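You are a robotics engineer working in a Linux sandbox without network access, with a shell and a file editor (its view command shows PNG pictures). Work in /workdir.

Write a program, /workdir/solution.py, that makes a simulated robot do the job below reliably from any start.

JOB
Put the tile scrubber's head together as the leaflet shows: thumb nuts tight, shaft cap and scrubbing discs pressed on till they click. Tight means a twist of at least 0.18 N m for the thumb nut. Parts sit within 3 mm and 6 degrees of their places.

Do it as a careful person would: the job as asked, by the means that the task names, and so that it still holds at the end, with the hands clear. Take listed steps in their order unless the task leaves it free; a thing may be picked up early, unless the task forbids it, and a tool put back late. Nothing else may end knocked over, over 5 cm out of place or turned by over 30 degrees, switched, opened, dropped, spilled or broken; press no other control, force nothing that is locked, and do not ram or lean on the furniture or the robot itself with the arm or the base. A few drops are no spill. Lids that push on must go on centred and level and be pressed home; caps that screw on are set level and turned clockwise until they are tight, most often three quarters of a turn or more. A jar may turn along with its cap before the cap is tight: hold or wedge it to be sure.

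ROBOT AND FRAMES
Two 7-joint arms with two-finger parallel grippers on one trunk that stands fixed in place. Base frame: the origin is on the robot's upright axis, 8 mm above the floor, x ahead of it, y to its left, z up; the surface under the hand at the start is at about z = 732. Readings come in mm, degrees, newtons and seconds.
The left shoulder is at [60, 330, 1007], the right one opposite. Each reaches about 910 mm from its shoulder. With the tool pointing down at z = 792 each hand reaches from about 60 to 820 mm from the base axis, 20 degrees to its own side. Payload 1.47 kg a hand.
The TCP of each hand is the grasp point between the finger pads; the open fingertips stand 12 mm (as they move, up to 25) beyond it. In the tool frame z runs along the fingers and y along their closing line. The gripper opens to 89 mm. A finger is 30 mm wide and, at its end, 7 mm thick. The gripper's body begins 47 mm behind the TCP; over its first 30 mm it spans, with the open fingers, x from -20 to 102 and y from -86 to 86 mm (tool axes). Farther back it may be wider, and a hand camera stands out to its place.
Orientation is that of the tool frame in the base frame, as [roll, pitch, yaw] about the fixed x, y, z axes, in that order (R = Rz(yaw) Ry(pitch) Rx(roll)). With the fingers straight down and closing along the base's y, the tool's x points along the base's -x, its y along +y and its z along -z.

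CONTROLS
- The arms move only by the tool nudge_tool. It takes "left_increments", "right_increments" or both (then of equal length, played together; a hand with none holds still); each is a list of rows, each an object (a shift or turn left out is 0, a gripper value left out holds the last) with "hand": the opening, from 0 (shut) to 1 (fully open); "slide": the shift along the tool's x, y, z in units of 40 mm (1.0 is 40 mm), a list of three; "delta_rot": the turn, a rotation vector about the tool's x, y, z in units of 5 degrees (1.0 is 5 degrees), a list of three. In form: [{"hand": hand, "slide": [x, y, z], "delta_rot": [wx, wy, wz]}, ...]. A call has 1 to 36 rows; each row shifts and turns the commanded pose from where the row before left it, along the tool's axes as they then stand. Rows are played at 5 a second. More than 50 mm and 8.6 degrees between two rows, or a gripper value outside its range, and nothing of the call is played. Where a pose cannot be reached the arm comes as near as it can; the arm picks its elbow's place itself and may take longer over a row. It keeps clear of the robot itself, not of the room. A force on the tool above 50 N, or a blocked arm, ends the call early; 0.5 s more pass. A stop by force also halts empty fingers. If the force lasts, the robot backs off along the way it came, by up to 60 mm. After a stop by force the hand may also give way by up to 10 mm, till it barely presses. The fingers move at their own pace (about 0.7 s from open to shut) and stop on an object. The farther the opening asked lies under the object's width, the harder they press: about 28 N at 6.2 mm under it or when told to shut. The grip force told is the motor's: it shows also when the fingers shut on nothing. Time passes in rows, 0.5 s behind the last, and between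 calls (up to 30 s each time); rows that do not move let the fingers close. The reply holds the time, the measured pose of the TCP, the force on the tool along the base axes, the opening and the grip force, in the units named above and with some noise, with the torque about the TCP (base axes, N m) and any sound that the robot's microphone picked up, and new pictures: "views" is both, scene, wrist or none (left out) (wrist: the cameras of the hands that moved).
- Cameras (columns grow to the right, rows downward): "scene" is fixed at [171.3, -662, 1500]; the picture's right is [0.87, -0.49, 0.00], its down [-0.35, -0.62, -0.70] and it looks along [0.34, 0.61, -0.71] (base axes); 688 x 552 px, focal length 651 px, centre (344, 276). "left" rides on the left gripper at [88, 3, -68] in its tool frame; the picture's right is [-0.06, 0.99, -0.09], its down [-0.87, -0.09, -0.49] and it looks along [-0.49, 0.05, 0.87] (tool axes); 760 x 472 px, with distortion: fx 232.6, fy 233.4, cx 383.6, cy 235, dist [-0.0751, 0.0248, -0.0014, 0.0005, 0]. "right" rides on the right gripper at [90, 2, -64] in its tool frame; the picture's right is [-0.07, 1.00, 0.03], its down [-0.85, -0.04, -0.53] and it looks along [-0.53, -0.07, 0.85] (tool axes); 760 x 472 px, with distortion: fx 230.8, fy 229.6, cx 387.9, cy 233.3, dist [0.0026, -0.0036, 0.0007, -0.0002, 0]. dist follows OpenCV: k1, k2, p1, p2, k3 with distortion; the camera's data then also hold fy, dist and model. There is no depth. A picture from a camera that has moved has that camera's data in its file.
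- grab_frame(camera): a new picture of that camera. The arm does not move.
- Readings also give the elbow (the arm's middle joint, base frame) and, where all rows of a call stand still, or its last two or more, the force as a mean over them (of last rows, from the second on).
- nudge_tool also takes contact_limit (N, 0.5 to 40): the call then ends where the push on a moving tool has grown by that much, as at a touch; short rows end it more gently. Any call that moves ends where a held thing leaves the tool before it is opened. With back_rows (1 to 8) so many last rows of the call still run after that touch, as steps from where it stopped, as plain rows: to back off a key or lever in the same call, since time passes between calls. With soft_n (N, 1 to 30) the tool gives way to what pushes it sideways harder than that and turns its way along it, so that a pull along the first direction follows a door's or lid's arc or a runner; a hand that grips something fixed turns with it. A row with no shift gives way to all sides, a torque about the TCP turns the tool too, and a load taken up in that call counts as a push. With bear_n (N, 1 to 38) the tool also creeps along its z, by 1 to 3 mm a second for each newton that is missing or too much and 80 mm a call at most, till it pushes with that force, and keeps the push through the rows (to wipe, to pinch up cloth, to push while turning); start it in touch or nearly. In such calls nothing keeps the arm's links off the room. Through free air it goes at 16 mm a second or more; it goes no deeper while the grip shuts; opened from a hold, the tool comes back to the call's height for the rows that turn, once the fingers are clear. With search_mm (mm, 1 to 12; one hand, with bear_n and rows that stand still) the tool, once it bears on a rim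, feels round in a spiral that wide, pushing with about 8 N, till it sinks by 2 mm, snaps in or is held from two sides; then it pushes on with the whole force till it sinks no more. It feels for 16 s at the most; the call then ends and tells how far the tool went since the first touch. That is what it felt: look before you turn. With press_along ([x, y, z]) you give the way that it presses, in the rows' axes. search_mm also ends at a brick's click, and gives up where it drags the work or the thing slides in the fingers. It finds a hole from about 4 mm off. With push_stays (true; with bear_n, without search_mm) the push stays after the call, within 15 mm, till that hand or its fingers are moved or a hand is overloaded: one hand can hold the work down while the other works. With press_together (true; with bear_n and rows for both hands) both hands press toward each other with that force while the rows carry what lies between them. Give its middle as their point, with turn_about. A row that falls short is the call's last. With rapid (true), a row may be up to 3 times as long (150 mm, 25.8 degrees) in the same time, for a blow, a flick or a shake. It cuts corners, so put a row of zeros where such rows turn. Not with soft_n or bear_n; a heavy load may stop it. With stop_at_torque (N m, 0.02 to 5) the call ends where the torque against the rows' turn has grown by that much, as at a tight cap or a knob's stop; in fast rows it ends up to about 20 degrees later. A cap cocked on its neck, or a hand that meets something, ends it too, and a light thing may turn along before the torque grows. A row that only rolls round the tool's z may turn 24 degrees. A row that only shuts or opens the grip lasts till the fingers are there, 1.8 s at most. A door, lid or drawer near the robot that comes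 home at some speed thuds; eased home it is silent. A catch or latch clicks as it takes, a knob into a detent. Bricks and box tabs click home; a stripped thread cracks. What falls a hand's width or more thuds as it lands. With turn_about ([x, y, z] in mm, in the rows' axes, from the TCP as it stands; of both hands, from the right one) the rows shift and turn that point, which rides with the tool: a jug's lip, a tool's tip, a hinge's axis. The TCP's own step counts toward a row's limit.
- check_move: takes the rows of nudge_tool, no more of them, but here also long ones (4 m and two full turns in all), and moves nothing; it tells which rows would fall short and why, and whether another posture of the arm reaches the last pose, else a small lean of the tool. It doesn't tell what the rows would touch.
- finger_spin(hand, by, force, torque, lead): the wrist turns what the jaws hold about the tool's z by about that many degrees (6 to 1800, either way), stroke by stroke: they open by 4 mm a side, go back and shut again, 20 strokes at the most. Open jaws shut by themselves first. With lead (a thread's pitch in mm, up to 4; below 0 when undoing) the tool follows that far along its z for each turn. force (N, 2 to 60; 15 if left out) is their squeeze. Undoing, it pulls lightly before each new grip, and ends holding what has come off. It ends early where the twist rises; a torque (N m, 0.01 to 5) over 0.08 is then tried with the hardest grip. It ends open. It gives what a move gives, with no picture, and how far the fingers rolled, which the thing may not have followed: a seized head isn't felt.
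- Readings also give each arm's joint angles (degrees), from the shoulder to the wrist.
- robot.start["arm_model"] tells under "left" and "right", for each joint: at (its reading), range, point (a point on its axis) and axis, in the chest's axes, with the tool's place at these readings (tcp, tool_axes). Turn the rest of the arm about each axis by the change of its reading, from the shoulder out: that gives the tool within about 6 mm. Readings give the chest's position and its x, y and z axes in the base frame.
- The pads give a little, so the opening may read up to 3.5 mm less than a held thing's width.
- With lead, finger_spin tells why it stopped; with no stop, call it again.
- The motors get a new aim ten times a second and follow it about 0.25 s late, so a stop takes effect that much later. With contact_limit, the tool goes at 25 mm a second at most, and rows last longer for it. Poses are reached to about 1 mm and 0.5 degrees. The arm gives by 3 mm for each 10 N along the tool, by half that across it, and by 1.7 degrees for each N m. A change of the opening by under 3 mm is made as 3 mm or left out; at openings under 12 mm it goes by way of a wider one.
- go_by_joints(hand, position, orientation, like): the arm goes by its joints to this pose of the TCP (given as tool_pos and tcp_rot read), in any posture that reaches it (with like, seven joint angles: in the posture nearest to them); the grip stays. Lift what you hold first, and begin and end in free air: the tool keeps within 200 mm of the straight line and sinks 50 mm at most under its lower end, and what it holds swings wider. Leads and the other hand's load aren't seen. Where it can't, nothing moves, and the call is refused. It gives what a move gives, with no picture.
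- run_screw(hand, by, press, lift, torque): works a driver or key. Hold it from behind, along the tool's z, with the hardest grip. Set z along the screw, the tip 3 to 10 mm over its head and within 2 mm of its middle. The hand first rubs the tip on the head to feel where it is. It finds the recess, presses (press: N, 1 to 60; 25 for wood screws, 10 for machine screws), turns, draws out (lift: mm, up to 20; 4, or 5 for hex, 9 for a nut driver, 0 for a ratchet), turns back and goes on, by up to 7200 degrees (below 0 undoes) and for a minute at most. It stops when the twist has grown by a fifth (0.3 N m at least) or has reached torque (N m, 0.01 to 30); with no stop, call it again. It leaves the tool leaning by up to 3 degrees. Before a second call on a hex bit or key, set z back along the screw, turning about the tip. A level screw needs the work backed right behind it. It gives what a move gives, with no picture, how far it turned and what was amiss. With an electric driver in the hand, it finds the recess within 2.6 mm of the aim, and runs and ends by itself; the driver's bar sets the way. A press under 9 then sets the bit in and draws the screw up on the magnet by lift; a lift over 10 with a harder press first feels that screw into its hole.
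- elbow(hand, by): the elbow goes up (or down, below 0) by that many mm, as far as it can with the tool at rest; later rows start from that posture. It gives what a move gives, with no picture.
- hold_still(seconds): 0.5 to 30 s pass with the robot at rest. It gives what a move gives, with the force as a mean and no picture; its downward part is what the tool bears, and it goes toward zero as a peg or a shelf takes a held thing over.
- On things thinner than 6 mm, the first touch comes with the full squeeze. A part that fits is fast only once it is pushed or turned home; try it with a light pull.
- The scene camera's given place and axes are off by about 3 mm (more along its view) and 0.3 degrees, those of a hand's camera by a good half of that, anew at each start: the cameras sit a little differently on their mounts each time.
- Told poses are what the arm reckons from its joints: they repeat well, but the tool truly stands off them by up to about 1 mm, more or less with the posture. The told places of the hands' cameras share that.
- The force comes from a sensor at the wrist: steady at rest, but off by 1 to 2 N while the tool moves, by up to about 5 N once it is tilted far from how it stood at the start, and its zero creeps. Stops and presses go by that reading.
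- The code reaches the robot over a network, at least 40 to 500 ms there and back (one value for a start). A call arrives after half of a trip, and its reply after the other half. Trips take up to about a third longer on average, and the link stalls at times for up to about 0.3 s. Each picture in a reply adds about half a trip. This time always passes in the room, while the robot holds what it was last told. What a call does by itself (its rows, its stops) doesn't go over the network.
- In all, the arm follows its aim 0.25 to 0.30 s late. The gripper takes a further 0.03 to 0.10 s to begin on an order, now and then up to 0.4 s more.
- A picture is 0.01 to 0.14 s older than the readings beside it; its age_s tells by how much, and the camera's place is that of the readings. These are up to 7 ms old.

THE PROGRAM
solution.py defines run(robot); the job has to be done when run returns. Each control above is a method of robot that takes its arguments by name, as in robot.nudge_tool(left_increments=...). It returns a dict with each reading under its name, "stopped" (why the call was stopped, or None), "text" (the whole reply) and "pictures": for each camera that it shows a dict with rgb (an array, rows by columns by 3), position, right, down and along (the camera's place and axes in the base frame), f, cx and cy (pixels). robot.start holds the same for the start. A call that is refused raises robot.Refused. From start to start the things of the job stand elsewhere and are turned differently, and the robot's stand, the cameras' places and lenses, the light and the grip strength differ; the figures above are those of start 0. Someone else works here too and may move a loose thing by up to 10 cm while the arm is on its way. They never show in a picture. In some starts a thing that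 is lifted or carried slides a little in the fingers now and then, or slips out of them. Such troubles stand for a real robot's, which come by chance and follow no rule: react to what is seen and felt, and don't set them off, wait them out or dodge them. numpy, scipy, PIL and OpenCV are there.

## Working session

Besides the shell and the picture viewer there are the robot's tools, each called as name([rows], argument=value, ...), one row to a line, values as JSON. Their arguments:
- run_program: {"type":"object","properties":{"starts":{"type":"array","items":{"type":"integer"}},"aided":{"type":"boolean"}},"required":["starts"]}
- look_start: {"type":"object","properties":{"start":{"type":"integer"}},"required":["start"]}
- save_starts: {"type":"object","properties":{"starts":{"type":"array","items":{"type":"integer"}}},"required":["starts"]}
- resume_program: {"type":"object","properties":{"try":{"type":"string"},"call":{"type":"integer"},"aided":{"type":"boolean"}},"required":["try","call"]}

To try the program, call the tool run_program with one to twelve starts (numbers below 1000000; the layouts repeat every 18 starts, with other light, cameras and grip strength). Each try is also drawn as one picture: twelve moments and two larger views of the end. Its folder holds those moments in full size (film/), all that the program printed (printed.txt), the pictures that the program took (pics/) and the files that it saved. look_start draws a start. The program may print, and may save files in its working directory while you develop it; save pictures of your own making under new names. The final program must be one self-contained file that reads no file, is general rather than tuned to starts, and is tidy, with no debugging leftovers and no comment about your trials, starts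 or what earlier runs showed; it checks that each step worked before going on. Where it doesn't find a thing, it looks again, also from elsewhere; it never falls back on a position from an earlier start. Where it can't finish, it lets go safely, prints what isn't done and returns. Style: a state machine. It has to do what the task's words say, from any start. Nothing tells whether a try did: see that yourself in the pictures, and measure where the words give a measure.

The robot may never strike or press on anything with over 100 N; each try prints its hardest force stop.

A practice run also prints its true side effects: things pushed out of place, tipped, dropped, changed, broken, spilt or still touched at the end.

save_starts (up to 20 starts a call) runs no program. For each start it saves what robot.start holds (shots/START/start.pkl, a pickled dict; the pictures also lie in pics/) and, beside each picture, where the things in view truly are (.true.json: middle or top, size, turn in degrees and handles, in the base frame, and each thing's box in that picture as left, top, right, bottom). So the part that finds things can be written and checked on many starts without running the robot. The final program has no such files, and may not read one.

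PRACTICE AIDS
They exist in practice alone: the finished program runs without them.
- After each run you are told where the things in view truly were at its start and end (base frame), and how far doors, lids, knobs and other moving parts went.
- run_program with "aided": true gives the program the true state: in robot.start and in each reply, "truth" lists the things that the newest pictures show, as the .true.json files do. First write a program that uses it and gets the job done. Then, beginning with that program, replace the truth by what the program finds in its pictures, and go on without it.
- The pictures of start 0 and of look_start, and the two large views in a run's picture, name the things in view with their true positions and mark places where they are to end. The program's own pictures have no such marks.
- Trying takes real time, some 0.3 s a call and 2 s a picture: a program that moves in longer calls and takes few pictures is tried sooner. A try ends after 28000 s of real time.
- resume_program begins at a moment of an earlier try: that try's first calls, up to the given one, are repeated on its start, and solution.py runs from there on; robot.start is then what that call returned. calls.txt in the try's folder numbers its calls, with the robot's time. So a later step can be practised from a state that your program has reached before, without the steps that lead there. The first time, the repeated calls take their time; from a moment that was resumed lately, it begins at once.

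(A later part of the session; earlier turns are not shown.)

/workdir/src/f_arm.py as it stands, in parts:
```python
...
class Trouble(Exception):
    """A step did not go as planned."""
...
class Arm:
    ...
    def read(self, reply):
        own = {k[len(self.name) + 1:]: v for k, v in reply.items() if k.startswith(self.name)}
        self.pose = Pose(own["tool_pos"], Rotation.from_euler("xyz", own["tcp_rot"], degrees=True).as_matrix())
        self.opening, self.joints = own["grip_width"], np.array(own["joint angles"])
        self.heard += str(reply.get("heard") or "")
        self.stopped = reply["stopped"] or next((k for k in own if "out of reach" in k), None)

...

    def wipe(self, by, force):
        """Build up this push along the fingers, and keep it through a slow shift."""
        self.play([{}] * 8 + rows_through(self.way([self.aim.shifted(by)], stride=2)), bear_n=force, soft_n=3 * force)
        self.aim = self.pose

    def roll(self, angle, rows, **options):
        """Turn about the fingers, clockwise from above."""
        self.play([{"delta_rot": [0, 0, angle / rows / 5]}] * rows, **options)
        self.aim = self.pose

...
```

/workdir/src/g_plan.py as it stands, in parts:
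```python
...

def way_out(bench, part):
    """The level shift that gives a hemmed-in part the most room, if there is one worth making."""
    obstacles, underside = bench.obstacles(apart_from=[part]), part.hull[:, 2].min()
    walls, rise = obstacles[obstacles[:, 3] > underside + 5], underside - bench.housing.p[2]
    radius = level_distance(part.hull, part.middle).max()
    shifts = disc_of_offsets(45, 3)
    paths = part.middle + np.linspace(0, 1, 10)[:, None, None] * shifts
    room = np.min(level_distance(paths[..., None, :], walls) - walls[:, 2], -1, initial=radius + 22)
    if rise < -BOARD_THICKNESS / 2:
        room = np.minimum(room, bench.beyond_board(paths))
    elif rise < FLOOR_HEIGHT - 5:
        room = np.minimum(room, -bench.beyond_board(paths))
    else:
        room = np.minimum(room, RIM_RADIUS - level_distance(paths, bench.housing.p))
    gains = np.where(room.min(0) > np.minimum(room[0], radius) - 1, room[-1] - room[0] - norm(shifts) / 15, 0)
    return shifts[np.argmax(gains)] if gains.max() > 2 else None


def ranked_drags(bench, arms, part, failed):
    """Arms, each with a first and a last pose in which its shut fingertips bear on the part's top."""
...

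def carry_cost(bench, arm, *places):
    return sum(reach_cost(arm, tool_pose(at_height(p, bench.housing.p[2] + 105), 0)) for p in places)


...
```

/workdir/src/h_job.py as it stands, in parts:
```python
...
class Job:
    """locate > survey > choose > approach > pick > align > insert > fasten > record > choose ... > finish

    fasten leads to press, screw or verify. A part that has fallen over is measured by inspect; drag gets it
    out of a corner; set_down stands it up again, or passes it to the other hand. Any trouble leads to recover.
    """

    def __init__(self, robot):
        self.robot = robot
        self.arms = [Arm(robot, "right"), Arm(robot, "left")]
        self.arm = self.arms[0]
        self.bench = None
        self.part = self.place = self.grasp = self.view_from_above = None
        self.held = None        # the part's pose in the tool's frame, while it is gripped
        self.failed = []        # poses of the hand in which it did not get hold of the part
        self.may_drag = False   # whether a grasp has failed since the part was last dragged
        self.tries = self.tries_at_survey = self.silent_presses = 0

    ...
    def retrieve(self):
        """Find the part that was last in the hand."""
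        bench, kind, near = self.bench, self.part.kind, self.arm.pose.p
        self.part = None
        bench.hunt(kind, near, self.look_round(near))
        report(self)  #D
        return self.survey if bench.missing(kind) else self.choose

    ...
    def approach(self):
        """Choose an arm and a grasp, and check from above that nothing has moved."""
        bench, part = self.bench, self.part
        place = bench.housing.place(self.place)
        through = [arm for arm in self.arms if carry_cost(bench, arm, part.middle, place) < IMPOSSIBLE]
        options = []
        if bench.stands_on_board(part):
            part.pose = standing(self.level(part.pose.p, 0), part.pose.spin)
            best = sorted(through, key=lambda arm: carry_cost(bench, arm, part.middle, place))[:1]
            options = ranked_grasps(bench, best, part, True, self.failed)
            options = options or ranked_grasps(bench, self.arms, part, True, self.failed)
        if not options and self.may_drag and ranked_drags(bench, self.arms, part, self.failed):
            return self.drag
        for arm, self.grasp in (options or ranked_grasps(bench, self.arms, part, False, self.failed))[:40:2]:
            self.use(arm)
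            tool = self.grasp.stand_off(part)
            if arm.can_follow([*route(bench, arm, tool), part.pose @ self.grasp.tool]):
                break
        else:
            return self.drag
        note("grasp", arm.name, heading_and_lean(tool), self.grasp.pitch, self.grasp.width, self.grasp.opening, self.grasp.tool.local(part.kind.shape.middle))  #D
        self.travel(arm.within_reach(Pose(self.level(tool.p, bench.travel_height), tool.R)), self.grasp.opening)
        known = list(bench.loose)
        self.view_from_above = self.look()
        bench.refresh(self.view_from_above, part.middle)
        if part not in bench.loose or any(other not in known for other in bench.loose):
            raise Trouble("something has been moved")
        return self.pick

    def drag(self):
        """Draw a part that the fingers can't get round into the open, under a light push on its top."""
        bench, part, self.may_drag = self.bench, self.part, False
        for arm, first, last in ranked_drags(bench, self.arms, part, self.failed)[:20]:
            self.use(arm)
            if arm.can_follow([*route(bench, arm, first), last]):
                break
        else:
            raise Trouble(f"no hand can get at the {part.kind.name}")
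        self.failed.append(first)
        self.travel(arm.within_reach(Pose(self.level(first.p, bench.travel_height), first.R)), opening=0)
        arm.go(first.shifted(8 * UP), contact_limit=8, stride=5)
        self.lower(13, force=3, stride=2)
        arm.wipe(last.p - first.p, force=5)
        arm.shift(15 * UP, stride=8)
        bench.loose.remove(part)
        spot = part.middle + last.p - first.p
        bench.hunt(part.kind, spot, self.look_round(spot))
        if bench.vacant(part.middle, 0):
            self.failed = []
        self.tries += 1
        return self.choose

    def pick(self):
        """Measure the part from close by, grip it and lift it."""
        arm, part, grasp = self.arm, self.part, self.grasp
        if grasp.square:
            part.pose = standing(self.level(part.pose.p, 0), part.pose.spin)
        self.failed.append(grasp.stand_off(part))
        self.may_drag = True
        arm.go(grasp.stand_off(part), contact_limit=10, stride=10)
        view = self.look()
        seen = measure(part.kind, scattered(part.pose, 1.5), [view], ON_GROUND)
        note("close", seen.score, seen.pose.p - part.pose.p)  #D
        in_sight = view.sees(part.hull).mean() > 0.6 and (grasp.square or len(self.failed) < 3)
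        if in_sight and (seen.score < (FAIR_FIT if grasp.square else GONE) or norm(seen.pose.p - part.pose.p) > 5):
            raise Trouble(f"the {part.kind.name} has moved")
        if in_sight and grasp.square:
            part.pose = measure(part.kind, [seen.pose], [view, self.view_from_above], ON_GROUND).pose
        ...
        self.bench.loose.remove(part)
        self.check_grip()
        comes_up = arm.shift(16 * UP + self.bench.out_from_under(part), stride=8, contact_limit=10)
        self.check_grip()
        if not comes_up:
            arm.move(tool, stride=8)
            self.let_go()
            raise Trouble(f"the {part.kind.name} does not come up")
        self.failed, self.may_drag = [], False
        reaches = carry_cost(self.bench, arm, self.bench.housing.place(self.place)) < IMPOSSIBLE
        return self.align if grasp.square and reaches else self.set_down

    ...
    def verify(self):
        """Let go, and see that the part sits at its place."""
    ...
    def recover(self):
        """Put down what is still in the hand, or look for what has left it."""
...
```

```bash
cd /workdir && cat src/a_head.py src/b_shapes.py src/e_scene.py
```

```text
"""Assemble the tile scrubber's head in the order of its leaflet."""
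import itertools
from dataclasses import dataclass
from functools import cached_property, lru_cache

import cv2
import numpy as np
from scipy import ndimage
from scipy.spatial.transform import Rotation

UP = np.array([0.0, 0.0, 1.0])


# ---------------------------------------------------------------------------------------------
# Geometry (mm and degrees throughout)
# ---------------------------------------------------------------------------------------------

def turn(vector):
    return Rotation.from_rotvec(vector, degrees=True).as_matrix()


def turn_vector(matrix):
    return Rotation.from_matrix(matrix).as_rotvec(degrees=True)


def wrap(angle, period=360.0):
    return (angle + period / 2) % period - period / 2


def norm(v):
    return np.linalg.norm(v, axis=-1)


def unit(v):
    return v / np.maximum(norm(v), 1e-9)[..., None]


def toward(angle):
    """Level unit vector(s) at this bearing."""
    a = np.radians(angle)
    return np.stack([np.cos(a), np.sin(a), 0 * a], -1)


def bearing(v):
    return np.degrees(np.arctan2(v[1], v[0]))


def level_distance(a, b):
    return norm(np.asarray(a)[..., :2] - np.asarray(b)[..., :2])


def at_height(p, z):
    return np.array([p[0], p[1], z], float)


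def lean_to(axis):
    """Rotation vector of the least turn that takes the vertical to this axis."""
    return toward(bearing(axis) + 90) * np.degrees(np.arccos(np.clip(axis[2], -1, 1)))


class Pose:
    """A frame: its origin p and the matrix R of its axes."""

    def __init__(self, p, R=np.eye(3)):
        self.p, self.R = np.array(p, float), np.array(R, float)

    def place(self, local):
        return np.asarray(local) @ self.R.T + self.p

    def local(self, points):
        return (np.asarray(points) - self.p) @ self.R

    def __matmul__(self, other):
        return Pose(self.place(other.p), self.R @ other.R)

    def inverse(self):
        return Pose(-self.p @ self.R, self.R.T)

    def shifted(self, by):
        return Pose(self.p + by, self.R)

    def changed(self, step):
        """Shifted by step[:3] and turned about its origin by the rotation vector step[3:]."""
        return Pose(self.p + step[:3], turn(step[3:]) @ self.R)

    @property
    def axis(self):
        return self.R[:, 2]

    @property
    def tilt(self):
        return float(norm(lean_to(self.axis)))

    @property
    def spin(self):
        return bearing(turn(-lean_to(self.axis)) @ self.R[:, 0])


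def standing(p, spin=0.0):
    return Pose(p, turn(UP * spin))


# ---------------------------------------------------------------------------------------------
# The parts: z runs along a part's axis, from its underside
# ---------------------------------------------------------------------------------------------

AXLE_CIRCLE, STUD_CIRCLE, RIM_RADIUS, RIM_HEIGHT, FLOOR_HEIGHT = 42.0, 64.0, 81.75, 54.0, 34.0
CENTRE = np.zeros((1, 3))
AXLES = AXLE_CIRCLE * toward(np.array([0.0, 120.0, 240.0]))
STUDS = STUD_CIRCLE * toward(np.array([60.0, 180.0, 300.0]))


def circle(radius, z, centre=np.zeros(3), count=None):
    angles = np.linspace(0, 360, count or int(8 * np.sqrt(radius)), endpoint=False)
    return centre + radius * toward(angles) + z * UP, toward(angles + 90)


def rims(solid):
    """Points round the foot and the top of an upright cylinder (x, y, radius, foot, top)."""
    x, y, radius, foot, top = solid
    return np.vstack([circle(radius, z, np.array([x, y, 0.0]))[0] for z in (foot, top)])


def teeth(count, z, flank):
    """Edge points of a gear's face; flank lists (radius, half width) along a tooth."""
    points, tangents = [], []
    for k, side, (a, b) in itertools.product(range(count), (1, -1), zip(flank, flank[1:])):
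        a, b = (turn(UP * 360 * k / count) @ [r, side * w, z] for r, w in (a, b))
        points.append((a + b) / 2)
        tangents.append(unit(b - a))
    return np.array(points), np.array(tangents)


class Shape:
    """Edges, and upright cylinders (x, y, radius, foot, top) that hide them.

    Smooth cylinders also show their two sides as edges. period is the least turn about the axis
    after which the shape looks the same, None for a round one.
    """

    def __init__(self, edges, smooth=(), rough=(), period=None):
        self.points = np.vstack([e[0] for e in edges])
        self.tangents = np.vstack([e[1] for e in edges])
        self.smooth = np.array(smooth, float).reshape(-1, 5)
        self.solids = np.array([*smooth, *rough], float).reshape(-1, 5)
        self.period = period
        self.hull = np.vstack([self.points[:1]] + [rims(solid) for solid in self.solids])
        self.radius, self.height = norm(self.hull[:, :2]).max(), self.hull[:, 2].max()
        self.middle = UP * self.height / 2

    def contains(self, p):
        radius, foot, top = self.solids[:, 2:].T
        return np.any((level_distance(p, self.solids) < radius) & (foot < p[2]) & (p[2] < top))

    def hides(self, points, eye, margin=-0.15):
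        ray = (eye - points)[:, None]
        offset = points[:, None, :2] - self.solids[:, :2]
        radius, foot, top = self.solids[:, 2:].T
        a = np.sum(ray[..., :2] ** 2, -1) + 1e-9
        b = np.sum(offset * ray[..., :2], -1)
        root = np.sqrt(np.maximum(b * b - a * (np.sum(offset ** 2, -1) - (radius + margin) ** 2), 0))
        ends = (np.array([foot - margin, top + margin])[:, None] - points[:, 2:]) / (ray[..., 2] + 1e-9)
        enters = np.maximum(np.maximum((-b - root) / a, ends.min(0)), 0)
        return np.any(enters < np.minimum((-b + root) / a, ends.max(0)), 1)

    def edges_seen_from(self, eye):
        points, tangents = [self.points], [self.tangents]
        for x, y, radius, foot, top in self.smooth:
            away = eye - [x, y, 0]
            spread = np.degrees(np.arccos(min(1.0, radius / max(norm(away[:2]), 1e-6))))
            count = int((top - foot) * norm(unit(away)[:2]) / 1.8) if spread > 40 else 0
            heights = foot + (top - foot) * (np.arange(count)[:, None] + 0.5) / max(count, 1)
            for side in (1, -1):
                points.append([x, y, 0] + radius * toward(bearing(away) + side * spread) + heights * UP)
                tangents.append(np.tile(UP, (count, 1)))
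        points, tangents = np.vstack(points), np.vstack(tangents)
        seen = ~self.hides(points, eye)
        return points[seen], tangents[seen]


RIM_EDGES = [circle(RIM_RADIUS, RIM_HEIGHT, count=90), circle(RIM_RADIUS - 4, RIM_HEIGHT, count=90)]
RIM = Shape(RIM_EDGES)
HOUSING = Shape(
    RIM_EDGES + [circle(4, 65.8), circle(7, 37)] + [circle(4, 58.8, c) for c in AXLES]
    + [circle(7.1, 54, c) for c in STUDS] + [circle(3, 70, c) for c in STUDS],
    smooth=[(0, 0, 3.9, 37, 66)] + [(x, y, 3.9, 38, 59) for x, y, _ in AXLES]
    + [(x, y, 7.1, 40, 54) for x, y, _ in STUDS] + [(x, y, 3, 54, 70) for x, y, _ in STUDS],
    period=120)
PINION_FLANK = [(11.5, 1.73), (13.2, 1.87), (15, 2.02), (17.5, 0.72)]
GEAR_FLANK = [(23.5, 2.4), (26.5, 2.15), (29.5, 0.9)]


@dataclass(eq=False)
class Kind:
    """A kind of part. Heights on the housing count from the board, those on the part from its underside."""
    name: str
    colour: str
    places: np.ndarray
    seat: float         # height of its underside when it is home
    pin_top: float      # height at which it meets what it goes onto
    width: float        # where it is gripped
    tip_height: float   # how far down the fingertips reach on it
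    shape: Shape


PINION = Kind("pinion", "brass", CENTRE, seat=37, pin_top=67, width=16, tip_height=13.5, shape=Shape(
    [circle(7.7, 22), circle(4.1, 22), circle(4.2, 0), teeth(10, 12, PINION_FLANK), teeth(10, 0, PINION_FLANK)],
    smooth=[(0, 0, 8, 12, 21.5)], rough=[(0, 0, 17.6, 0, 12)], period=36))
CAP = Kind("shaft cap", "black", CENTRE, seat=59, pin_top=67, width=16, tip_height=2, shape=Shape(
    [circle(7.1, 12), circle(8, 0), circle(4.8, 0)], smooth=[(0, 0, 8, 0, 11)]))
BUSH = Kind("bush", "brass", AXLES, seat=34, pin_top=60, width=14, tip_height=8, shape=Shape(
    [circle(6.2, 22), circle(4.1, 22), circle(11, 3), circle(11, 0), circle(4.2, 0)],
    smooth=[(0, 0, 7, 3, 21), (0, 0, 11, 0, 3)]))
GEAR = Kind("gear", "pale", AXLES, seat=37, pin_top=56, width=20.6, tip_height=19, shape=Shape(
    [circle(10.2, 33), circle(7.3, 0), teeth(18, 12, GEAR_FLANK), teeth(18, 0, GEAR_FLANK)],
    smooth=[(0, 0, 10.3, 12, 33)], rough=[(0, 0, 29.6, 0, 12)], period=20))
COVER = Kind("cover", "black", CENTRE, seat=54, pin_top=71, width=24.5, tip_height=6, shape=Shape(
    [circle(82, 4, count=90), circle(12, 23)] + [circle(11.7, 4, c) for c in AXLES]
    + [circle(3.6, 4, c) for c in STUDS], smooth=[(0, 0, 12, 4, 23), (0, 0, 82, 0, 4)], period=120))
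NUT = Kind("thumb nut", "pale", STUDS, seat=58, pin_top=71, width=25, tip_height=5, shape=Shape(
    [circle(12.3, 16, count=37), circle(3.1, 16), circle(12.4, 5), circle(8, 0), circle(3.15, 0)],
    smooth=[(0, 0, 12.4, 5, 16), (0, 0, 8, 0, 5)]))
DISC = Kind("scrubbing disc", "pale", AXLES, seat=60, pin_top=71, width=55.6, tip_height=3, shape=Shape(
    [circle(27.75, 0), circle(27.75, 13.5)] + [circle(2.3, 31, 25 * toward(15.0 * k), count=5) for k in range(24)],
    smooth=[(0, 0, 27.75, 0, 13.5)], rough=[(0, 0, 26, 13.5, 31)], period=15))
SEARCH_SHAPES = {
    NUT: Shape([(NUT.shape.points, NUT.shape.tangents), (circle(12.4, 10.5, count=60)[0], np.tile(UP, (60, 1)))],
               NUT.shape.smooth),
    COVER: Shape([circle(82, 4, count=90), circle(12, 23)], COVER.shape.smooth)}
LEAFLET_ORDER = (PINION, CAP, BUSH, GEAR, COVER, NUT, DISC)


@dataclass(eq=False)
class Part:
    kind: Kind
    pose: Pose
    score: float = 1.0

    @property
    def middle(self):
        return self.pose.place(self.kind.shape.middle)

    @property
    def hull(self):
        return self.pose.place(self.kind.shape.hull)


# ---------------------------------------------------------------------------------------------
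# The bench: the housing in its stops, the board under it and the parts round it
# ---------------------------------------------------------------------------------------------

BOARD_MIDDLE, BOARD_HALF_SIZE, BOARD_THICKNESS = np.array([-15.5, 0.0]), np.array([159.5, 390.5]), 12.0
MAT_CORNERS = [np.append(BOARD_MIDDLE + way * (BOARD_HALF_SIZE - 2), 0)
               for way in ((1, 1), (1, -1), (-1, -1), (-1, 1))]
MAT = Shape([(np.linspace(a, b, 60), np.tile(unit(b - a), (60, 1)))
             for a, b in zip(MAT_CORNERS, np.roll(MAT_CORNERS, 1, 0))], period=360)
LABEL = np.array(list(itertools.product((-165, -157), (-52, 52), [0])))
FIXTURE = [(0, 0, 86, 0, 54), (0, 0, 68, 0, 71), (97, 0, 19, 0, 38), (120, 0, 20, 0, 38)] + [
    (x, side * y, radius, 0, 33) for x, y, radius in ((102, 24, 12), (-39, 83, 8)) for side in (1, -1)]
BOWL = [(0, 0, 68, -12, 8), (0, 0, 75, 8, 17), (0, 0, 83, 17, FLOOR_HEIGHT)] + [
    (x, y, 3.3, FLOOR_HEIGHT, RIM_HEIGHT) for x, y, _ in circle(RIM_RADIUS - 1.5, 0, count=90)[0]]
FIXTURE_IN_DETAIL = [*BOWL, *FIXTURE[2:], *HOUSING.smooth]
LANDMARKS = [*map(rims, FIXTURE), *(circle(5, 0, corner)[0] for corner in MAT_CORNERS), LABEL]

SEARCH_MARGIN = 70.0
UPRIGHT, LEANING, TIPPED = (0,), (0, 16, 25, 38), (0, 16, 25, 38, 52, 66, 80, 90, 104, 130, 160, 180)
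SEARCH_PASSES = ((21, (COVER, DISC, GEAR), UPRIGHT), (21, (DISC, GEAR), LEANING),
                 (7, (PINION, BUSH, NUT, CAP), UPRIGHT), (7, (PINION, BUSH, NUT, CAP), TIPPED),
                 (21, (DISC, GEAR), TIPPED))
GONE, FAIR_FIT, GOOD_FIT, SURE_FIT = 0.18, 0.33, 0.46, 0.52     # scores of a fit


def attitudes(shape, tilts, spin):
    """Ways in which a shape may lie, with bearings counted from spin."""
    for tilt in tilts:
        count = max(1, 4 * int(np.ceil(5 * np.sin(np.radians(tilt)) - 0.01)))
        for angle in spin + np.arange(count) * 360 / count:
            yield from spun(shape, Pose(np.zeros(3), turn(tilt * toward(angle))), 3)


def best_views(views, p, count=4):
    worth = [float(view.worth(p)) for view in views]
    return [views[k] for k in np.argsort(worth)[::-1][:count] if worth[k] > max(0.1, 0.25 * max(worth))]


def colour_matches(part, views):
    """Whether the part's warmth, and its brightness against the pictures', suit its kind."""
    values = []
    for view in views:
        body = part.middle + 0.8 * (part.hull - part.middle)
        tones = view.tones[(view.footprint([body]) & view.clear) > 0]
        if len(tones):
            red, green, blue = np.percentile(tones, 70, axis=0)
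            values.append((red / blue, green / np.median(view.tones[::8, ::8, 1])))
    warmth, brightness = np.mean(values, 0) if values else (0, 0)
    return {"brass": warmth > 1.27, "black": warmth < 1.27 and brightness < 1.15,
            "pale": warmth < 1.27 and brightness > 0.75}[part.kind.colour]


def measure(kind, guesses, views, free):
    """The part that fits best. Its score is high only if its outline shows on all sides."""
    pose, share = best_fit(kind.shape, guesses, views, free)
    part, weakest = Part(kind, pose), []
    for view in views:
        _, uv, normals = view.outline(kind.shape, pose)
        if len(uv) > 12:
            offsets, weights = view.nearest_edges(uv, normals, 2)
            sides = bearing((uv - view.project(part.middle)).T) // 60
            hits = weights * np.exp(-(offsets / 1.5) ** 2)
            weakest.append(np.mean(sorted(hits[sides == side].mean() for side in set(sides))[:2]))
    in_sight = min(1, 2 * np.mean([view.sees(part.hull) for view in views] or 0))
    part.score = float(in_sight * np.cbrt(share * np.mean(weakest) ** 2)) if weakest else 0.0
    return part


def gap_to(obstacles, points):
    """The least gap between the points and the obstacles; a gap in height counts threefold."""
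    aside = level_distance(points[..., None, :], obstacles) - obstacles[:, 2]
    return np.maximum(aside, 3 * (points[..., 2:] - obstacles[:, 3])).min((-1, -2), initial=np.inf)


def disc_of_offsets(radius, step):
    steps = np.arange(-(radius // step), radius // step + 1) * step
    offsets = ground_grid(steps, steps, 0).reshape(-1, 3)
    return offsets[norm(offsets) <= radius]


def best_of(kind, found, views, free):
    """The part that fits best, from pairs of a rough score and a pose."""
    guesses = [pose for _, pose in sorted(found, key=lambda f: -f[0])[:16]]
    if kind is COVER:
        guesses += [fit(SEARCH_SHAPES[kind], guess, views, free, (14, 10, 7, 5))[0] for guess in guesses]
        guesses = spun(kind.shape, best_fit(SEARCH_SHAPES[kind], guesses, views, free)[0], 24)
    return measure(kind, guesses, views, free)


class Bench:
    """What is known of the housing and of the parts, loose and fitted."""

    def __init__(self, housing):
        self.housing = self.board = housing
        self.loose, self.fitted = [], []
        self.left_from, self.mirages = [], []   # where parts have gone from, and where a closer look found none

    def beyond_board(self, points):
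        """Level distance from the board, below zero on it."""
        beyond = np.abs(self.board.local(points)[..., :2] - BOARD_MIDDLE) - BOARD_HALF_SIZE
        return np.maximum(beyond[..., 0], beyond[..., 1])

    def ground(self, points, margin=0.0):
        return self.housing.p[2] - BOARD_THICKNESS * (self.beyond_board(points) > margin)

    def supports(self, part):
        """Whether the part can rest where it is seen."""
        if self.place_under(part) is not None:
            return part.score > GOOD_FIT
        hull, others = part.hull, Shape(RIM_EDGES, rough=self.solids())
        rests = min(hull[:, 2] - self.ground(hull, 3)) < 4 or gap_to(self.obstacles(), hull) < 12
        return rests and min(hull[:, 2] - self.ground(hull, -5)) > -7 and not others.contains(part.middle)

    def vacant(self, p, radius):
        return all(level_distance(p, part.middle) > max(radius, part.kind.shape.radius) for part in self.loose)

    def missing(self, kind):
        return len(kind.places) - sum(part.kind is kind for part in self.loose + self.fitted)

    def cells(self, step, margin):
        half = BOARD_HALF_SIZE + margin
        xs, ys = (np.arange(a, b, step) for a, b in zip(BOARD_MIDDLE - half, BOARD_MIDDLE + half))
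        return self.board.place(ground_grid(xs, ys, 0))

    def unexplained(self, views, size):
        """Places where edges of all directions crowd that belong to no known thing, the strongest first."""
        known = [*map(self.housing.place, LANDMARKS), *(part.hull for part in self.loose + self.fitted)]
        cells = self.cells(2.0, SEARCH_MARGIN)
        cells[..., 2] = ndimage.gaussian_filter(self.ground(cells), 8) + min(size, 16)
        total, weight = 0.0, 0.05
        for view in views:
            free = view.clear > cv2.dilate(view.footprint(known), np.ones((5, 5), np.uint8))
            grain = sample(cv2.blur(np.dstack([view.grain, free]) * free[..., None], (3, 3)), view.project(cells))
            grain = cv2.GaussianBlur(grain, (0, 0), size / 2)
            worth = view.worth(cells)
            total += worth * (grain[..., 2] - norm(grain[..., :2]))
            weight += worth * (grain[..., 3] + 0.1)
        crowd = total / weight
        peaks = (crowd == ndimage.maximum_filter(crowd, size + 2)) & (crowd > 0.09)
        return cells[peaks][np.argsort(-crowd[peaks])]

    def identify(self, kind, near, views, tilts):
        """The best fit of this kind lying on the ground near this place, tilted by about one of tilts."""
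        shape, views = SEARCH_SHAPES.get(kind, kind.shape), best_views(views, near)
        offsets = disc_of_offsets(9 + shape.radius / 2, 1.5)
        found = []
        for attitude in attitudes(shape, tilts, self.board.spin):
            pose = attitude.shifted(near - attitude.place(shape.middle))
            hull = pose.place(shape.hull[::2]) + offsets[:, None]
            shifts = offsets + np.max(self.ground(hull, -2) - hull[..., 2], 1)[:, None] * UP
            scores = sum(view.agreement(shape, pose, shifts) for view in views[:3]) + np.zeros(len(shifts))
            found.append((scores.max(), pose.shifted(shifts[np.argmax(scores)])))
        return best_of(kind, found, views, ON_GROUND if tilts == UPRIGHT else FREE)

    def identify_aloft(self, kind, near, views, tilts):
        """As identify, for a part up to 40 mm over this place: one view gives its bearing, the others its range."""
        shape, views = SEARCH_SHAPES.get(kind, kind.shape), best_views(views, near + 20 * UP)
        offsets, rough, found = disc_of_offsets(26, 1.5), [], []
        if not views:
            return Part(kind, Pose(near), 0.0)
        patch = near + offsets[::7] + 8 * UP
        first = max(views, key=lambda view: view.sees(patch).mean() + unit(view.pose.p - near)[2])
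        for attitude, rise in itertools.product(attitudes(shape, tilts, self.board.spin), (0, 12, 24, 36)):
            pose = attitude.shifted(near + rise * UP - at_height(attitude.place(shape.middle),
                                                                 attitude.place(shape.hull)[:, 2].min()))
            scores = first.agreement(shape, pose, offsets)
            rough.append((scores.max(), pose.shifted(offsets[np.argmax(scores)])))
        for _, pose in sorted(rough, key=lambda f: -f[0])[:60]:
            shifts = np.arange(-9, 10)[:, None] * unit(pose.place(shape.middle) - first.pose.p)
            scores = sum(view.agreement(shape, pose, shifts) for view in views)
            found.append((scores.max(), pose.shifted(shifts[np.argmax(scores)])))
        return best_of(kind, found, views, FREE)

    def hunt(self, kind, near, views, least=FAIR_FIT):
        """Look for a missing part on the ground and on top of other things, from this place outward."""
        fits = [part for part in self.search(views, least=SURE_FIT) if part.kind is kind or part.score > GOOD_FIT]
        obstacles, tiles = self.obstacles(), []
        deck = NUT.seat if any(part.kind is COVER for part in self.fitted) else FLOOR_HEIGHT
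        for offset in sorted(disc_of_offsets(175, 50 if kind is COVER else 35), key=norm):
            tile = at_height(near + offset, self.housing.p[2] + 2)
            if level_distance(tile, self.housing.p) < RIM_RADIUS + 18:
                tiles.append(tile + deck * UP)
            elif norm(offset) < 100 + kind.shape.radius and gap_to(obstacles, tile[None]) < 10 + kind.shape.radius:
                tiles.append(tile)
        for tilts, tile in itertools.product(((0, 7, 12), LEANING[1:], TIPPED[len(LEANING):]), tiles):
            if self.missing(kind) and (kind is not COVER or tilts[0] < 30):
                fits.append(self.identify_aloft(kind, tile, views, tilts))
                self.admit(fits[-1:], views, SURE_FIT, aloft=True)
        note("hunted", len(fits), *[(round(f.score, 2), round(f.pose.tilt), self.housing.local(f.middle).round()) for f in sorted(fits, key=lambda f: -f.score)[:4]])  #D
        self.admit(fits, views, least, aloft=True)

    def search(self, views, passes=SEARCH_PASSES, least=GOOD_FIT):
        """Add to the loose parts those missing ones that the views show well. Returns the doubtful ones."""
        doubtful = []
        for size, kinds, tilts in passes:
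            if not any(map(self.missing, kinds)):
                continue
            count = sum(map(self.missing, LEAFLET_ORDER)) + (10 if tilts == UPRIGHT else 3)
            for near in self.unexplained(views, size)[:count]:
                fits = [self.identify(kind, near, views, tilts) for kind in kinds
                        if self.missing(kind) and self.vacant(near, 0)]
                self.admit(fits, views, least)
                doubtful += fits
        return [part for part in doubtful if self.vacant(part.middle, part.kind.shape.radius)]

    def admit(self, parts, views, least, aloft=False):
        for part in sorted(parts, key=lambda part: -part.score):
            apart = aloft or self.vacant(part.middle, part.kind.shape.radius)
            doubt = 0.08 * sum(norm(part.middle - p) < 12 for p in self.mirages)
            if (part.score > least + doubt and self.missing(part.kind) and apart and self.supports(part)
                    and colour_matches(part, best_views(views, part.middle))):
                part.pose = self.way_up(part, best_views(views, part.middle))
                self.loose.append(part)

    def above_ground(self, shape, pose):
        hull = pose.place(shape.hull)
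        return pose.shifted(max(0, *(self.ground(hull, -5) - hull[:, 2])) * UP)

    def way_up(self, part, views):
        """The part's pose. A cap or a nut looks much alike both ways up: the way that explains more edges wins."""
        shape = part.kind.shape

        def explained(guess):
            guesses = scattered(self.above_ground(shape, guess), 2)
            pose, share = best_fit(shape, guesses, views, ON_GROUND)
            return (share - FAIR_FIT) * sum(len(view.outline(shape, pose)[0]) for view in views), pose

        if part.kind in (CAP, NUT) and self.place_under(part) is None:
            over = self.above_ground(shape, part.pose @ Pose(2 * shape.middle, turn([180, 0, 0])))
            edges, flipped = explained(fit(shape, over, views)[0] if part.pose.tilt > 7 else over)
            note("way up", part.kind.name, part.pose.tilt, explained(part.pose)[0], edges)  #D
            if edges > explained(part.pose)[0]:
                return flipped
        return self.above_ground(shape, part.pose)

    def refresh(self, view, near):
        """Follow the loose parts round this place, and look for those that have gone."""
        for part in list(self.loose):
            if level_distance(part.middle, near) < 150 and view.sees(part.hull).mean() > 0.7:
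                score = measure(part.kind, scattered(part.pose, 2), [view], ON_GROUND).score
                if score < (FAIR_FIT if self.stands_on_board(part) else GONE):
                    note("gone", part.kind.name, self.housing.local(part.middle), score)  #D
                    self.loose.remove(part)
                    self.left_from.append(part.middle)
        if any(level_distance(p, near) < 150 for p in self.left_from):
            self.search([view], [step for step in SEARCH_PASSES if step[2] == UPRIGHT])

    def audit(self, kind, views):
        """Count as missing those fitted parts of this kind whose places show bare."""
        for part in [part for part in self.fitted if part.kind is kind]:
            clear = [view for view in best_views(views, part.middle) if view.sees(part.hull).mean() > 0.45]
            if clear: note("audit", part.kind.name, len(clear), measure(part.kind, spun(part.kind.shape, part.pose), clear, ON_GROUND).score)  #D
            if clear and measure(kind, spun(kind.shape, part.pose), clear, ON_GROUND).score < GONE:
                self.fitted.remove(part)

    def free_places(self, kind):
        return [place for place in self.housing.place(kind.places)
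                if all(part.kind is not kind or level_distance(part.pose.p, place) > 10 for part in self.fitted)]

    def place_under(self, part):
        """The free place on whose pin this part sits, if any."""
        for place in self.free_places(part.kind):
            off = part.pose.p - place
            if part.pose.tilt < 7 and norm(off[:2]) < 5 and part.kind.seat - 5 < off[2] < part.kind.pin_top:
                return place
        return None

    @property
    def travel_height(self):
        """High enough for the fingers to pass a part that has fallen onto the housing."""
        kind = next(filter(self.free_places, LEAFLET_ORDER), DISC)
        return 165.0 if kind in (COVER, DISC) else 140.0

    @property
    def carry_height(self):
        """Of a carried part over the board: low, unless another part is unaccounted for."""
        return 42.0 if sum(map(self.missing, LEAFLET_ORDER)) > 1 else 16.0

    def stands_on_board(self, part):
        return part.pose.tilt < 7 and abs(part.pose.p[2] - self.housing.p[2]) < 4

    def out_from_under(self, part):
        """The level shift that takes a part out from under the housing's overhang, if it has rolled there."""
        under = RIM_RADIUS + 5 - level_distance(part.hull, self.housing.p).min()
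        low = part.middle[2] - self.housing.p[2] < FLOOR_HEIGHT
        return low * max(0, under) * toward(bearing(part.middle - self.housing.p))

    def follow_housing(self, view):
        """Measure the housing again, with what is fitted to it: it has some play in its stops."""
        edges, smooth, rough = [(HOUSING.points, HOUSING.tangents)], list(HOUSING.smooth), []
        for part in self.fitted:
            shape, (x, y, z) = part.kind.shape, self.housing.local(part.pose.p)
            smooth += list(shape.smooth + [x, y, 0, z, z])
            rough += list(shape.solids + [x, y, 0, z, z])
            if shape.period:
                edges += [circle(radius, z + top, np.array([x, y, 0])) for _, _, radius, _, top in shape.smooth]
            else:
                edges.append((shape.points + [x, y, z], shape.tangents))
        guesses = [pose @ standing(np.zeros(3), spin) for pose in scattered(self.housing, 2) for spin in (0, 2.5, -2.5)]
        housing, share = best_fit(Shape(edges, smooth, rough, HOUSING.period), guesses, [view], ON_GROUND)
        note("housing", share, housing.p - self.housing.p, housing.spin - self.housing.spin)  #D
        if share > FAIR_FIT:
            self.move_housing(housing)

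    def move_housing(self, pose):
        for part in self.fitted:
            part.pose = pose @ self.housing.inverse() @ part.pose
        self.housing = pose

    def solids(self, apart_from=()):
        """Upright cylinders (x, y, radius, foot, top) round the housing and the parts, in the base frame."""
        level = self.housing.p[2]
        found = [(*self.housing.place([x, y, 0])[:2], radius, level + foot, level + top)
                 for x, y, radius, foot, top in FIXTURE_IN_DETAIL]
        for part in self.loose + self.fitted:
            for solid in part.kind.shape.solids if part not in apart_from else []:
                hull = part.pose.place(rims(solid))
                middle = hull.mean(0)
                foot = min(hull[:, 2].min(), level + FLOOR_HEIGHT)
                found.append((*middle[:2], level_distance(hull, middle).max(), foot, hull[:, 2].max()))
        return np.array(found)

    def obstacles(self, apart_from=()):
        """The same as (x, y, radius, top), for a hand that comes from above."""
        return np.delete(self.solids(apart_from), 3, axis=1)

    def blockers(self):
        """The housing and what is fitted to it, as a shape in the base frame."""
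        return Shape(RIM_EDGES, rough=self.solids(apart_from=self.loose))
```

```bash
cd /workdir && cp -r src /tmp/src_with_drag && cat dev/ed.py && python3 - <<'P'
exec(open('dev/ed.py').read())
import re
def drop(path, a, b):
    s=open(path).read()
    i=s.index(a); j=s.index(b,i)
    open(path,'w').write(s[:i]+s[j:])
drop('src/f_arm.py','    def wipe(self','    def roll(self')
drop('src/g_plan.py','def way_out(','def carry_cost(')
drop('src/h_job.py','    def drag(self):','    def pick(self):')
s=open('src/h_job.py').read()
def rep(a,b):
    global s
    assert s.count(a)==1,(a,s.count(a))
    s=s.replace(a,b)
rep('''    fasten leads to press, screw or verify. A part that has fallen over is measured by inspect; drag gets it
    out of a corner; set_down stands it up again, or passes it to the other hand. Any trouble leads to recover.
''','''    fasten leads to press, screw or verify. A part that has fallen over is measured by inspect; set_down
    stands it up again, or passes it to the other hand. Any trouble leads to recover, and a lost part to retrieve.
''')
rep('''        self.may_drag = False   # whether a grasp has failed since the part was last dragged
''','')
rep('''        if not options and self.may_drag and ranked_drags(bench, self.arms, part, self.failed):
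            return self.drag
''','')
rep('''            return self.drag
''','''            raise Trouble(f"no hand can get at the {part.kind.name}")
''')
rep('''        self.may_drag = True
''','')
rep('self.failed, self.may_drag = [], False','self.failed = []')
open('src/h_job.py','w').write(s)
P
grep -n "drag\|way_out\|wipe" src/*.py; dev/mk final && awk 'length>120' solution.py; python3 -m pyflakes solution.py; cp solution.py /tmp/final_candidate.py; dev/mk; cat dev/spy.py; cat dev/sum
```

```text
def sub(path, *pairs):
    path='/workdir/'+path;s=open(path).read()
    for a,b in zip(pairs[::2],pairs[1::2]):
        assert s.count(a)==1,(path,a,s.count(a))
        s=s.replace(a,b)
    open(path,'w').write(s)
def cut(path,a,b,new):
    path='/workdir/'+path;s=open(path).read();i=s.index(a);j=s.index(b,i) if b else len(s);open(path,'w').write(s[:i]+new+s[j:])
1640 solution.py
1723 solution.py


import pickle, time
class Spy:
    def __init__(s,robot):
        s.r=robot;s.start=robot.start;s.Refused=robot.Refused;s.n=0;s.truth=robot.start.get('truth');s.last=robot.start;s.f=open('log.txt','w');s.t0=time.time();s.meta={}
    def __getattr__(s,name):
        def f(**kw):
            try: r=getattr(s.r,name)(**kw)
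            except s.Refused as e:
                s.f.write(f'REFUSED {name} {e}\n');s.f.flush();raise
            s.n+=1
            if name=='grab_frame':
                s.truth=r.get('truth')
                pic=r['pictures'][kw['camera']]
                pickle.dump({'pic':{k:v for k,v in pic.items() if k!='rgb'},'png':cv2.imencode('.png',pic['rgb'])[1],'cam':kw['camera'],'truth':s.truth,'meta':dict(s.meta),'last':{k:v for k,v in s.last.items() if k not in('pictures','truth')}},open(f'v{s.n:04d}.pkl','wb'))
                s.f.write(f"{s.n} pic {kw['camera']}\n")
            elif name=='check_move': s.f.write(f"{s.n} check {r['text'][:400]!r}\n")
            else:
                s.last=r;h=kw.get('hand') or ('left' if 'left_increments' in kw else 'right')
                std=('tool_pos','tcp_rot','contact_force','wrist_torque','grip_width','finger_force','joint angles','elbow','mean force')
                ex={k:(v[:220] if k=='stopped' else v) for k,v in r.items() if v and not(k.split('_',1)[-1] in std or 'allow' in k or k.startswith('chest') or k.startswith('stopped ') or k in('t','text','pictures','truth'))}
                a={k:(len(v) if k.endswith('increments') else round(v,2) if isinstance(v,float) else v) for k,v in kw.items() if k not in('hand','position','orientation','like')}
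                a=' '.join(f"{'n' if k.endswith('ments') else k}={v}" for k,v in a.items())
                s.f.write(f"{s.n} t{r['t']} {name[:6]} {h[0]} {a} P{r[h+'_tool_pos']} R{r[h+'_tcp_rot']} F{r[h+'_contact_force']} Tz{r[h+'_wrist_torque'][2]} w{r[h+'_grip_width']} {ex or ''} |J{[int(j) for j in r[h+'_joint angles']]} T{r[h+'_wrist_torque']} g{r[h+'_finger_force']} rt{time.time()-s.t0:.0f}\n".replace(', ',','))
            s.f.flush();return r
        return f
    def note(s,*a):
        s.f.write('# '+' '.join(str(np.round(x,2)) if isinstance(x,(float,np.ndarray)) else str(x) for x in a)+'\n');s.f.flush()
SPY=[None]
np.set_printoptions(precision=2,suppress=True,linewidth=200)
def spy(robot):
    SPY[0]=Spy(robot);return SPY[0]
def note(*a):
    if SPY[0] is None: return
    SPY[0].note(*a)
    if a[0]=='STATE':
        import sys
        job=sys._getframe(1).f_locals['self'];S=SPY[0]
        S.meta={x.name:x.mount for x in job.arms};S.meta['tag']=a[1]
        P=lambda p:None if p is None else (p.p,p.R)
        Q=lambda q:None if q is None else (LEAFLET_ORDER.index(q.kind),P(q.pose),q.score)
        b=job.bench
        if b:
            st=dict(state=a[1],arm=job.arms.index(job.arm),arms=[(x.mount,x.board_level,x.parked,P(x.aim)) for x in job.arms],housing=P(b.housing),board=P(b.board),loose=[Q(q) for q in b.loose],fitted=[Q(q) for q in b.fitted],part=b.loose.index(job.part) if job.part in b.loose else Q(job.part),place=job.place,held=P(job.held),grasp=job.grasp and (P(job.grasp.tool),job.grasp.width,job.grasp.opening,job.grasp.pitch,job.grasp.square))
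            S.meta['st']=st
            pickle.dump(st,open(f's{S.n:04d}_{a[1]}.pkl','wb'))
def restore(job,st):
    P=lambda p:None if p is None else Pose(*p)
    Q=lambda q:None if q is None else Part(LEAFLET_ORDER[q[0]],P(q[1]),q[2])
    for x,(m,h,k,aim) in zip(job.arms,st['arms']): x.mount[:]=m;x.board_level=h[0][2] if isinstance(h,tuple) else h;x.parked=k;x.aim=P(aim)
    job.arm=job.arms[st['arm']];b=job.bench=Bench(P(st['housing']));b.board=P(st['board']);b.loose=[Q(q) for q in st['loose']];b.fitted=[Q(q) for q in st['fitted']]
    job.part=b.loose[st['part']] if isinstance(st['part'],int) else Q(st['part']);job.place=st['place'];job.held=P(st['held']);job.grasp=st['grasp'] and Grasp(P(st['grasp'][0]),*st['grasp'][1:])
    return getattr(job,st['state'])
def report(job):
    b=job.bench;note('FOUND',len(b.loose),'+',len(b.fitted),'missing',[k.name for k in LEAFLET_ORDER if b.missing(k)],'odd',[(p.kind.name,round(p.pose.tilt),round(p.score,2)) for p in b.loose if not b.stands_on_board(p)])
#!/bin/bash
for d in /workdir/runs/$1_start*; do echo "$(basename $d): $(grep -E '^# (pressed|screwed|SEATED)' $d/log.txt | awk '/pressed/{n=NF; printf "P%s@%s(%.1f,%.1f) ", ($0~/snap/?"":"SILENT"), $(n-2), $(n-1), $n} /screwed/{printf "N%s%.1f ", ($3=="True"?"":"LOOSE"), $4} /SEATED/{n=NF; s=$(n-2); z=$(n-1); if(!c||s<ms)ms=s; if(z*z>mz*mz)mz=z; c++} END{printf "seated %d min %.2f dz %.1f", c, ms, mz}') searches $(grep -c searched $d/log.txt) setdowns $(grep -c 'STATE set_down' $d/log.txt)"; done
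python3.13: No module named pyflakes
```

```bash
cd /workdir && cat src/c_view.py src/d_fit.py src/e_find.py
```

```text
# ---------------------------------------------------------------------------------------------
# Pictures, and fitting shapes to their edges
# ---------------------------------------------------------------------------------------------

FAINT_EDGE = 0.25


def sample(image, uv):
    """Bilinear samples of an image at any array of pixel positions."""
    flat = uv.reshape(-1, 2).astype(np.float32)
    count = len(flat)
    flat = np.vstack([flat, np.zeros((512 - count % 512, 2), np.float32)]).reshape(-1, 512, 2)
    values = cv2.remap(image, flat, None, cv2.INTER_LINEAR, borderMode=cv2.BORDER_REPLICATE)
    return values.reshape(-1, *image.shape[2:])[:count].reshape(uv.shape[:-1] + image.shape[2:])


class View:
    """A picture with its camera. mount is the correction of the camera's told pose."""

    def __init__(self, picture, mount=np.zeros(6), tool=None, opening=None):
        self.rgb = np.asarray(picture["rgb"])
        axes = np.array([picture[k] for k in ("right", "down", "along")], float).T
        self.told = Pose(picture["position"], Rotation.from_matrix(axes).as_matrix())
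        self.focal = np.array([picture["f"], picture.get("fy", picture["f"])])
        self.centre = np.array([picture["cx"], picture["cy"]])
        self.dist = np.asarray(picture.get("dist", np.zeros(5)), float)
        self.tool, self.blockers = tool, None
        self.remount(mount)
        self.tones = cv2.GaussianBlur(np.sqrt(self.rgb + np.float32(6)), (0, 0), 0.7)
        self.clear = np.zeros(self.rgb.shape[:2], np.uint8)
        self.clear[4:-4, 4:-4] = 1
        if tool is not None:
            self.mask_hand(opening)

    def remount(self, mount):
        self.pose = self.told @ Pose(mount[:3], turn(mount[3:]))

    def mask_hand(self, opening):
        tip, inner = tip_reach(opening), opening / 2
        blocks = [((-15, 15), (inner, inner + 8), (-25, tip)),
                  ((-17, 17), (inner + 3, inner + 14), (-25, tip - 20)),
                  ((-20, 20), (inner + 3, inner + 40), (-45, tip - 40))]
        for block, side in itertools.product(blocks, (1, -1)):
            corners = np.array(list(itertools.product(*block))) * [1, side, 1]
            uv = self.project(self.tool.place(corners)).round().astype(np.int32)
            cv2.fillConvexPoly(self.clear, cv2.convexHull(uv), 0)
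        self.clear[int(self.project(self.tool.place([0.0, 0.0, -40.0]))[1]):] = 0

    def project(self, points):
        local = self.pose.local(points)
        xy = local[..., :2] / np.maximum(local[..., 2:], 1.0)
        xy = xy * np.minimum(1, 2.6 / np.maximum(norm(xy), 1e-9))[..., None]
        x, y = xy[..., 0], xy[..., 1]
        k1, k2, p1, p2, k3 = self.dist
        r2 = x * x + y * y
        gain = 1 + r2 * (k1 + r2 * (k2 + r2 * k3))
        bent = np.stack([x * gain + 2 * p1 * x * y + p2 * (r2 + 2 * x * x),
                         y * gain + 2 * p2 * x * y + p1 * (r2 + 2 * y * y)], -1)
        return bent * self.focal + self.centre

    def shows(self, points):
        ahead = unit(self.pose.local(points))[..., 2] > 0.45
        return ahead & (sample(self.clear, self.project(points)) > 0)

    def sees(self, points):
        """As shows, but not behind the blockers, a shape in the base frame."""
        return self.shows(points) & (~self.blockers.hides(points, self.pose.p, -1.0) if self.blockers else True)

    def outline(self, shape, pose):
        """The shape's edge points in sight: in its own frame, as pixels, and their normals."""
        points, tangents = shape.edges_seen_from(pose.local(self.pose.p))
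        keep = self.sees(pose.place(points))
        points, tangents = points[keep], tangents[keep]
        uv = self.project(pose.place(points))
        along = unit(self.project(pose.place(points + 0.1 * tangents)) - uv)
        return points, uv, along[:, ::-1] * [1, -1]

    def nearest_edges(self, uv, normals, reach):
        """For each pixel the offset along its normal to the best edge, and that edge's weight."""
        steps = np.arange(-reach - 1, reach + 1.01, 0.5)
        lines = uv[:, None] + steps[:, None] * normals[:, None]
        aside = (normals[:, ::-1] * [1, -1])[:, None]
        left, middle, right = (sample(self.tones, lines + k * aside) for k in (-1, 0, 1))
        profile = (left + middle + right) / 3
        across = norm(profile[:, 2:] - profile[:, :-2])
        skew = norm(right - left)[:, 2:-2] / 2
        before, here, after = across[:, :-2], across[:, 1:-1], across[:, 2:]
        strength = here ** 2 / (here ** 2 + 2 * skew ** 2 + FAINT_EDGE ** 2)
        strength *= (here >= before) & (here > after)
        offsets = steps[2:-2]
        best = np.argmax(strength * np.sqrt(here) * np.exp(-(offsets / reach) ** 2), 1)
        a, b, c, weight = (v[np.arange(len(uv)), best] for v in (before, here, after, strength))
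        peak = np.clip((c - a) / np.maximum(2 * b - a - c, 1e-6), -1, 1)
        return offsets[best] + 0.25 * peak, weight

    @cached_property
    def grain(self):
        """Per pixel the direction of its edge, as a vector at twice the angle, and that edge's weight."""
        dx, dy = (cv2.Sobel(self.tones, cv2.CV_32F, k, 1 - k, scale=1 / 8) for k in (1, 0))
        terms = np.stack([dx * dx - dy * dy, 2 * dx * dy, dx * dx + dy * dy], -1).sum(2)
        return terms / (terms[..., 2:] + np.float32(FAINT_EDGE ** 2 + 15 * np.median(terms[::4, ::4, 2])))

    def agreement(self, shape, pose, shifts):
        """How well the edges run along the shape's outline, for each shift of its pose."""
        points, _, normals = self.outline(shape, pose)
        if len(points) < 12:
            return np.zeros(len(shifts))
        few = slice(None, None, 1 + len(points) // 80)
        x, y = normals[few].T
        grain = sample(self.grain, self.project(pose.place(points[few]) + shifts[:, None]))
        return np.mean(grain[..., 0] * (x * x - y * y) + grain[..., 1] * 2 * x * y, 1)

    def footprint(self, hulls):
        """Mask of the pixels that these sets of points cover."""
        mask = np.zeros_like(self.clear)
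        for hull in hulls:
            if self.shows(hull).any():
                cv2.fillConvexPoly(mask, cv2.convexHull(self.project(hull).round().astype(np.int32)), 1)
        return mask

    def worth(self, points):
        """How well this picture shows these places: the nearer the better."""
        return self.shows(points) * (200 / norm(points - self.pose.p)) ** 4


def tip_reach(opening):
    """How far the fingertips stand beyond the TCP."""
    return float(np.interp(opening, [0, 14, 26, 40, 56, 70, 89], [24.1, 24.7, 24.7, 23.7, 21.5, 18.6, 12.3]))


SHIFT, SPIN, ON_PIN, ON_GROUND, LEVEL, FREE = (0, 1, 2), (5,), (2, 5), (0, 1, 5), (0, 1, 2, 5), (0, 1, 2, 3, 4, 5)
MOUNT_PLAY = np.array([2.0, 2.0, 3.0, 0.2, 0.2, 0.2])


def fit(shape, pose, views, free=FREE, reaches=(4, 3, 2, 1.5, 1.5), mount=None):
    """Draw a pose onto the edges in the views.

    free lists the components of Pose.changed that may vary. A given camera mount is refined in
    place along with the pose. Returns the pose and the share of its outline that lies on edges.
    """
    free = [k for k in free if k < 5 or shape.period]
    stiffness = np.concatenate([np.full(len(free), 0.05), [] if mount is None else 4 / MOUNT_PLAY ** 2])
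    size = len(stiffness)

    def varied(step):
        change = np.zeros(6)
        change[free] = step[:len(free)]
        return pose.changed(np.concatenate([change[:3], pose.R @ change[3:]]))

    def misses(step):
        trial, parts = varied(step), []
        for view, points, edges, normals in matches:
            if mount is not None:
                view.remount(mount + step[-6:])
            parts.append(np.sum((view.project(trial.place(points)) - edges) * normals, 1))
        return np.concatenate(parts)

    for reach in reaches:
        matches, weights = [], []
        for view in views:
            points, uv, normals = view.outline(shape, pose)
            offsets, weight = view.nearest_edges(uv, normals, reach)
            matches.append((view, points, uv + offsets[:, None] * normals, normals))
            weights.extend(weight)
        if len(weights) < 12:
            return pose, 0.0
        step, weights = np.zeros(size), np.array(weights)
        base = misses(step)
        slopes = np.array([(misses(0.01 * e) - base) / 0.01 for e in np.eye(size)]).reshape(size, len(base)).T
        strain = stiffness * np.concatenate([np.zeros(len(free)), [] if mount is None else mount])
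        for _ in range(6):
            trust = weights / (1 + ((base + slopes @ step) / (0.35 * reach)) ** 2)
            weighted = slopes.T * trust
            step = -np.linalg.solve(weighted @ slopes + np.diag(stiffness), weighted @ base + strain)
        remaining = misses(step)
        pose = varied(step)
        if mount is not None:
            mount += step[-6:]
    return pose, float(np.mean(weights * np.exp(-(remaining / 1.2) ** 2)))


def best_fit(shape, guesses, views, free=FREE, keep=3):
    """The best fit from several first guesses; only the most promising ones are followed up."""
    rough = sorted((fit(shape, g, views, free, (4, 2)) for g in guesses), key=lambda f: -f[1])
    return max((fit(shape, pose, views, free, (3, 2, 1.5, 1.5)) for pose, _ in rough[:keep]), key=lambda f: f[1])


def spun(shape, pose, count=4):
    """Guesses that differ by a turn about the shape's axis."""
    spins = np.arange(count) * shape.period / count if shape.period else [0]
    return [pose @ standing(np.zeros(3), spin) for spin in spins]


def scattered(pose, step, heights=(0,)):
    """Guesses a step aside from this pose, at each of these heights over it."""
    return [pose.shifted(way) for way in itertools.product((0, step, -step), (0, step, -step), heights)]


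def calibrate(views, mount, rough):
    """Fit the bare housing and correct the camera's mount. The first view is one from above."""
    pose, _ = best_fit(HOUSING, spun(HOUSING, rough, 30), views[:1], SPIN)
    pose = standing(pose.p, wrap(pose.spin, HOUSING.period))
    seen_at = [best_fit(HOUSING, scattered(pose, 3.5, (0, 3.5, -3.5)), [view], SHIFT)[0].p - pose.p for view in views]
    terms = np.vstack([np.hstack([np.eye(3), -view.told.R]) for view in views] + [0.2 * np.eye(6)[3:]])
    answer = np.linalg.lstsq(terms, np.concatenate([*seen_at, np.zeros(3)]), rcond=None)[0]
    mount[:3] += answer[3:]
    for view in views:
        view.remount(mount)
    return fit(HOUSING, pose.shifted(answer[:3]), views, LEVEL, mount=mount)


def ground_grid(xs, ys, z):
    return np.stack(np.broadcast_arrays(xs[:, None], ys[None, :], float(z)), -1)


def find_red_ring(views, heights):
    """Rough pose of the housing, and the share of its rim that shows red in the best view."""
    step = 3.0
    xs, ys = np.arange(150, 900, step), np.arange(-550, 550, step)
    radii = norm(ground_grid(np.arange(-30, 31) * step, np.arange(-30, 31) * step, 0))
    ring, inside = np.abs(radii - RIM_RADIUS + 2) < 4, radii < 55
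    kernel = ring / ring.sum() - inside / inside.sum()
    best = (-1.0, None, 0.0)
    for z in heights:
        grid = ground_grid(xs, ys, z + RIM_HEIGHT)
        votes = []
        for view in views:
            tones = sample(view.tones, view.project(grid))
            red = (tones[..., 0] > 1.22 * tones[..., 1:].max(-1)) & view.shows(grid)
            votes.append(cv2.filter2D(red.astype(np.float32), -1, kernel, borderType=cv2.BORDER_CONSTANT))
        total = np.sum(votes, 0)
        cell = np.unravel_index(np.argmax(total), total.shape)
        if total[cell] > best[0]:
            best = (total[cell], standing(at_height(grid[cell], z)), max(v[cell] for v in votes))
    return best[1:]


def find_rim(view, rough):
    """The housing's place from its rim, in a view from above."""
    ring, _ = find_red_ring([view], rough.p[2] + np.arange(-20, 31, 5))
    return best_fit(RIM, scattered(ring, 2.5, range(-20, 33, 4)), [view], SHIFT)[0]
```

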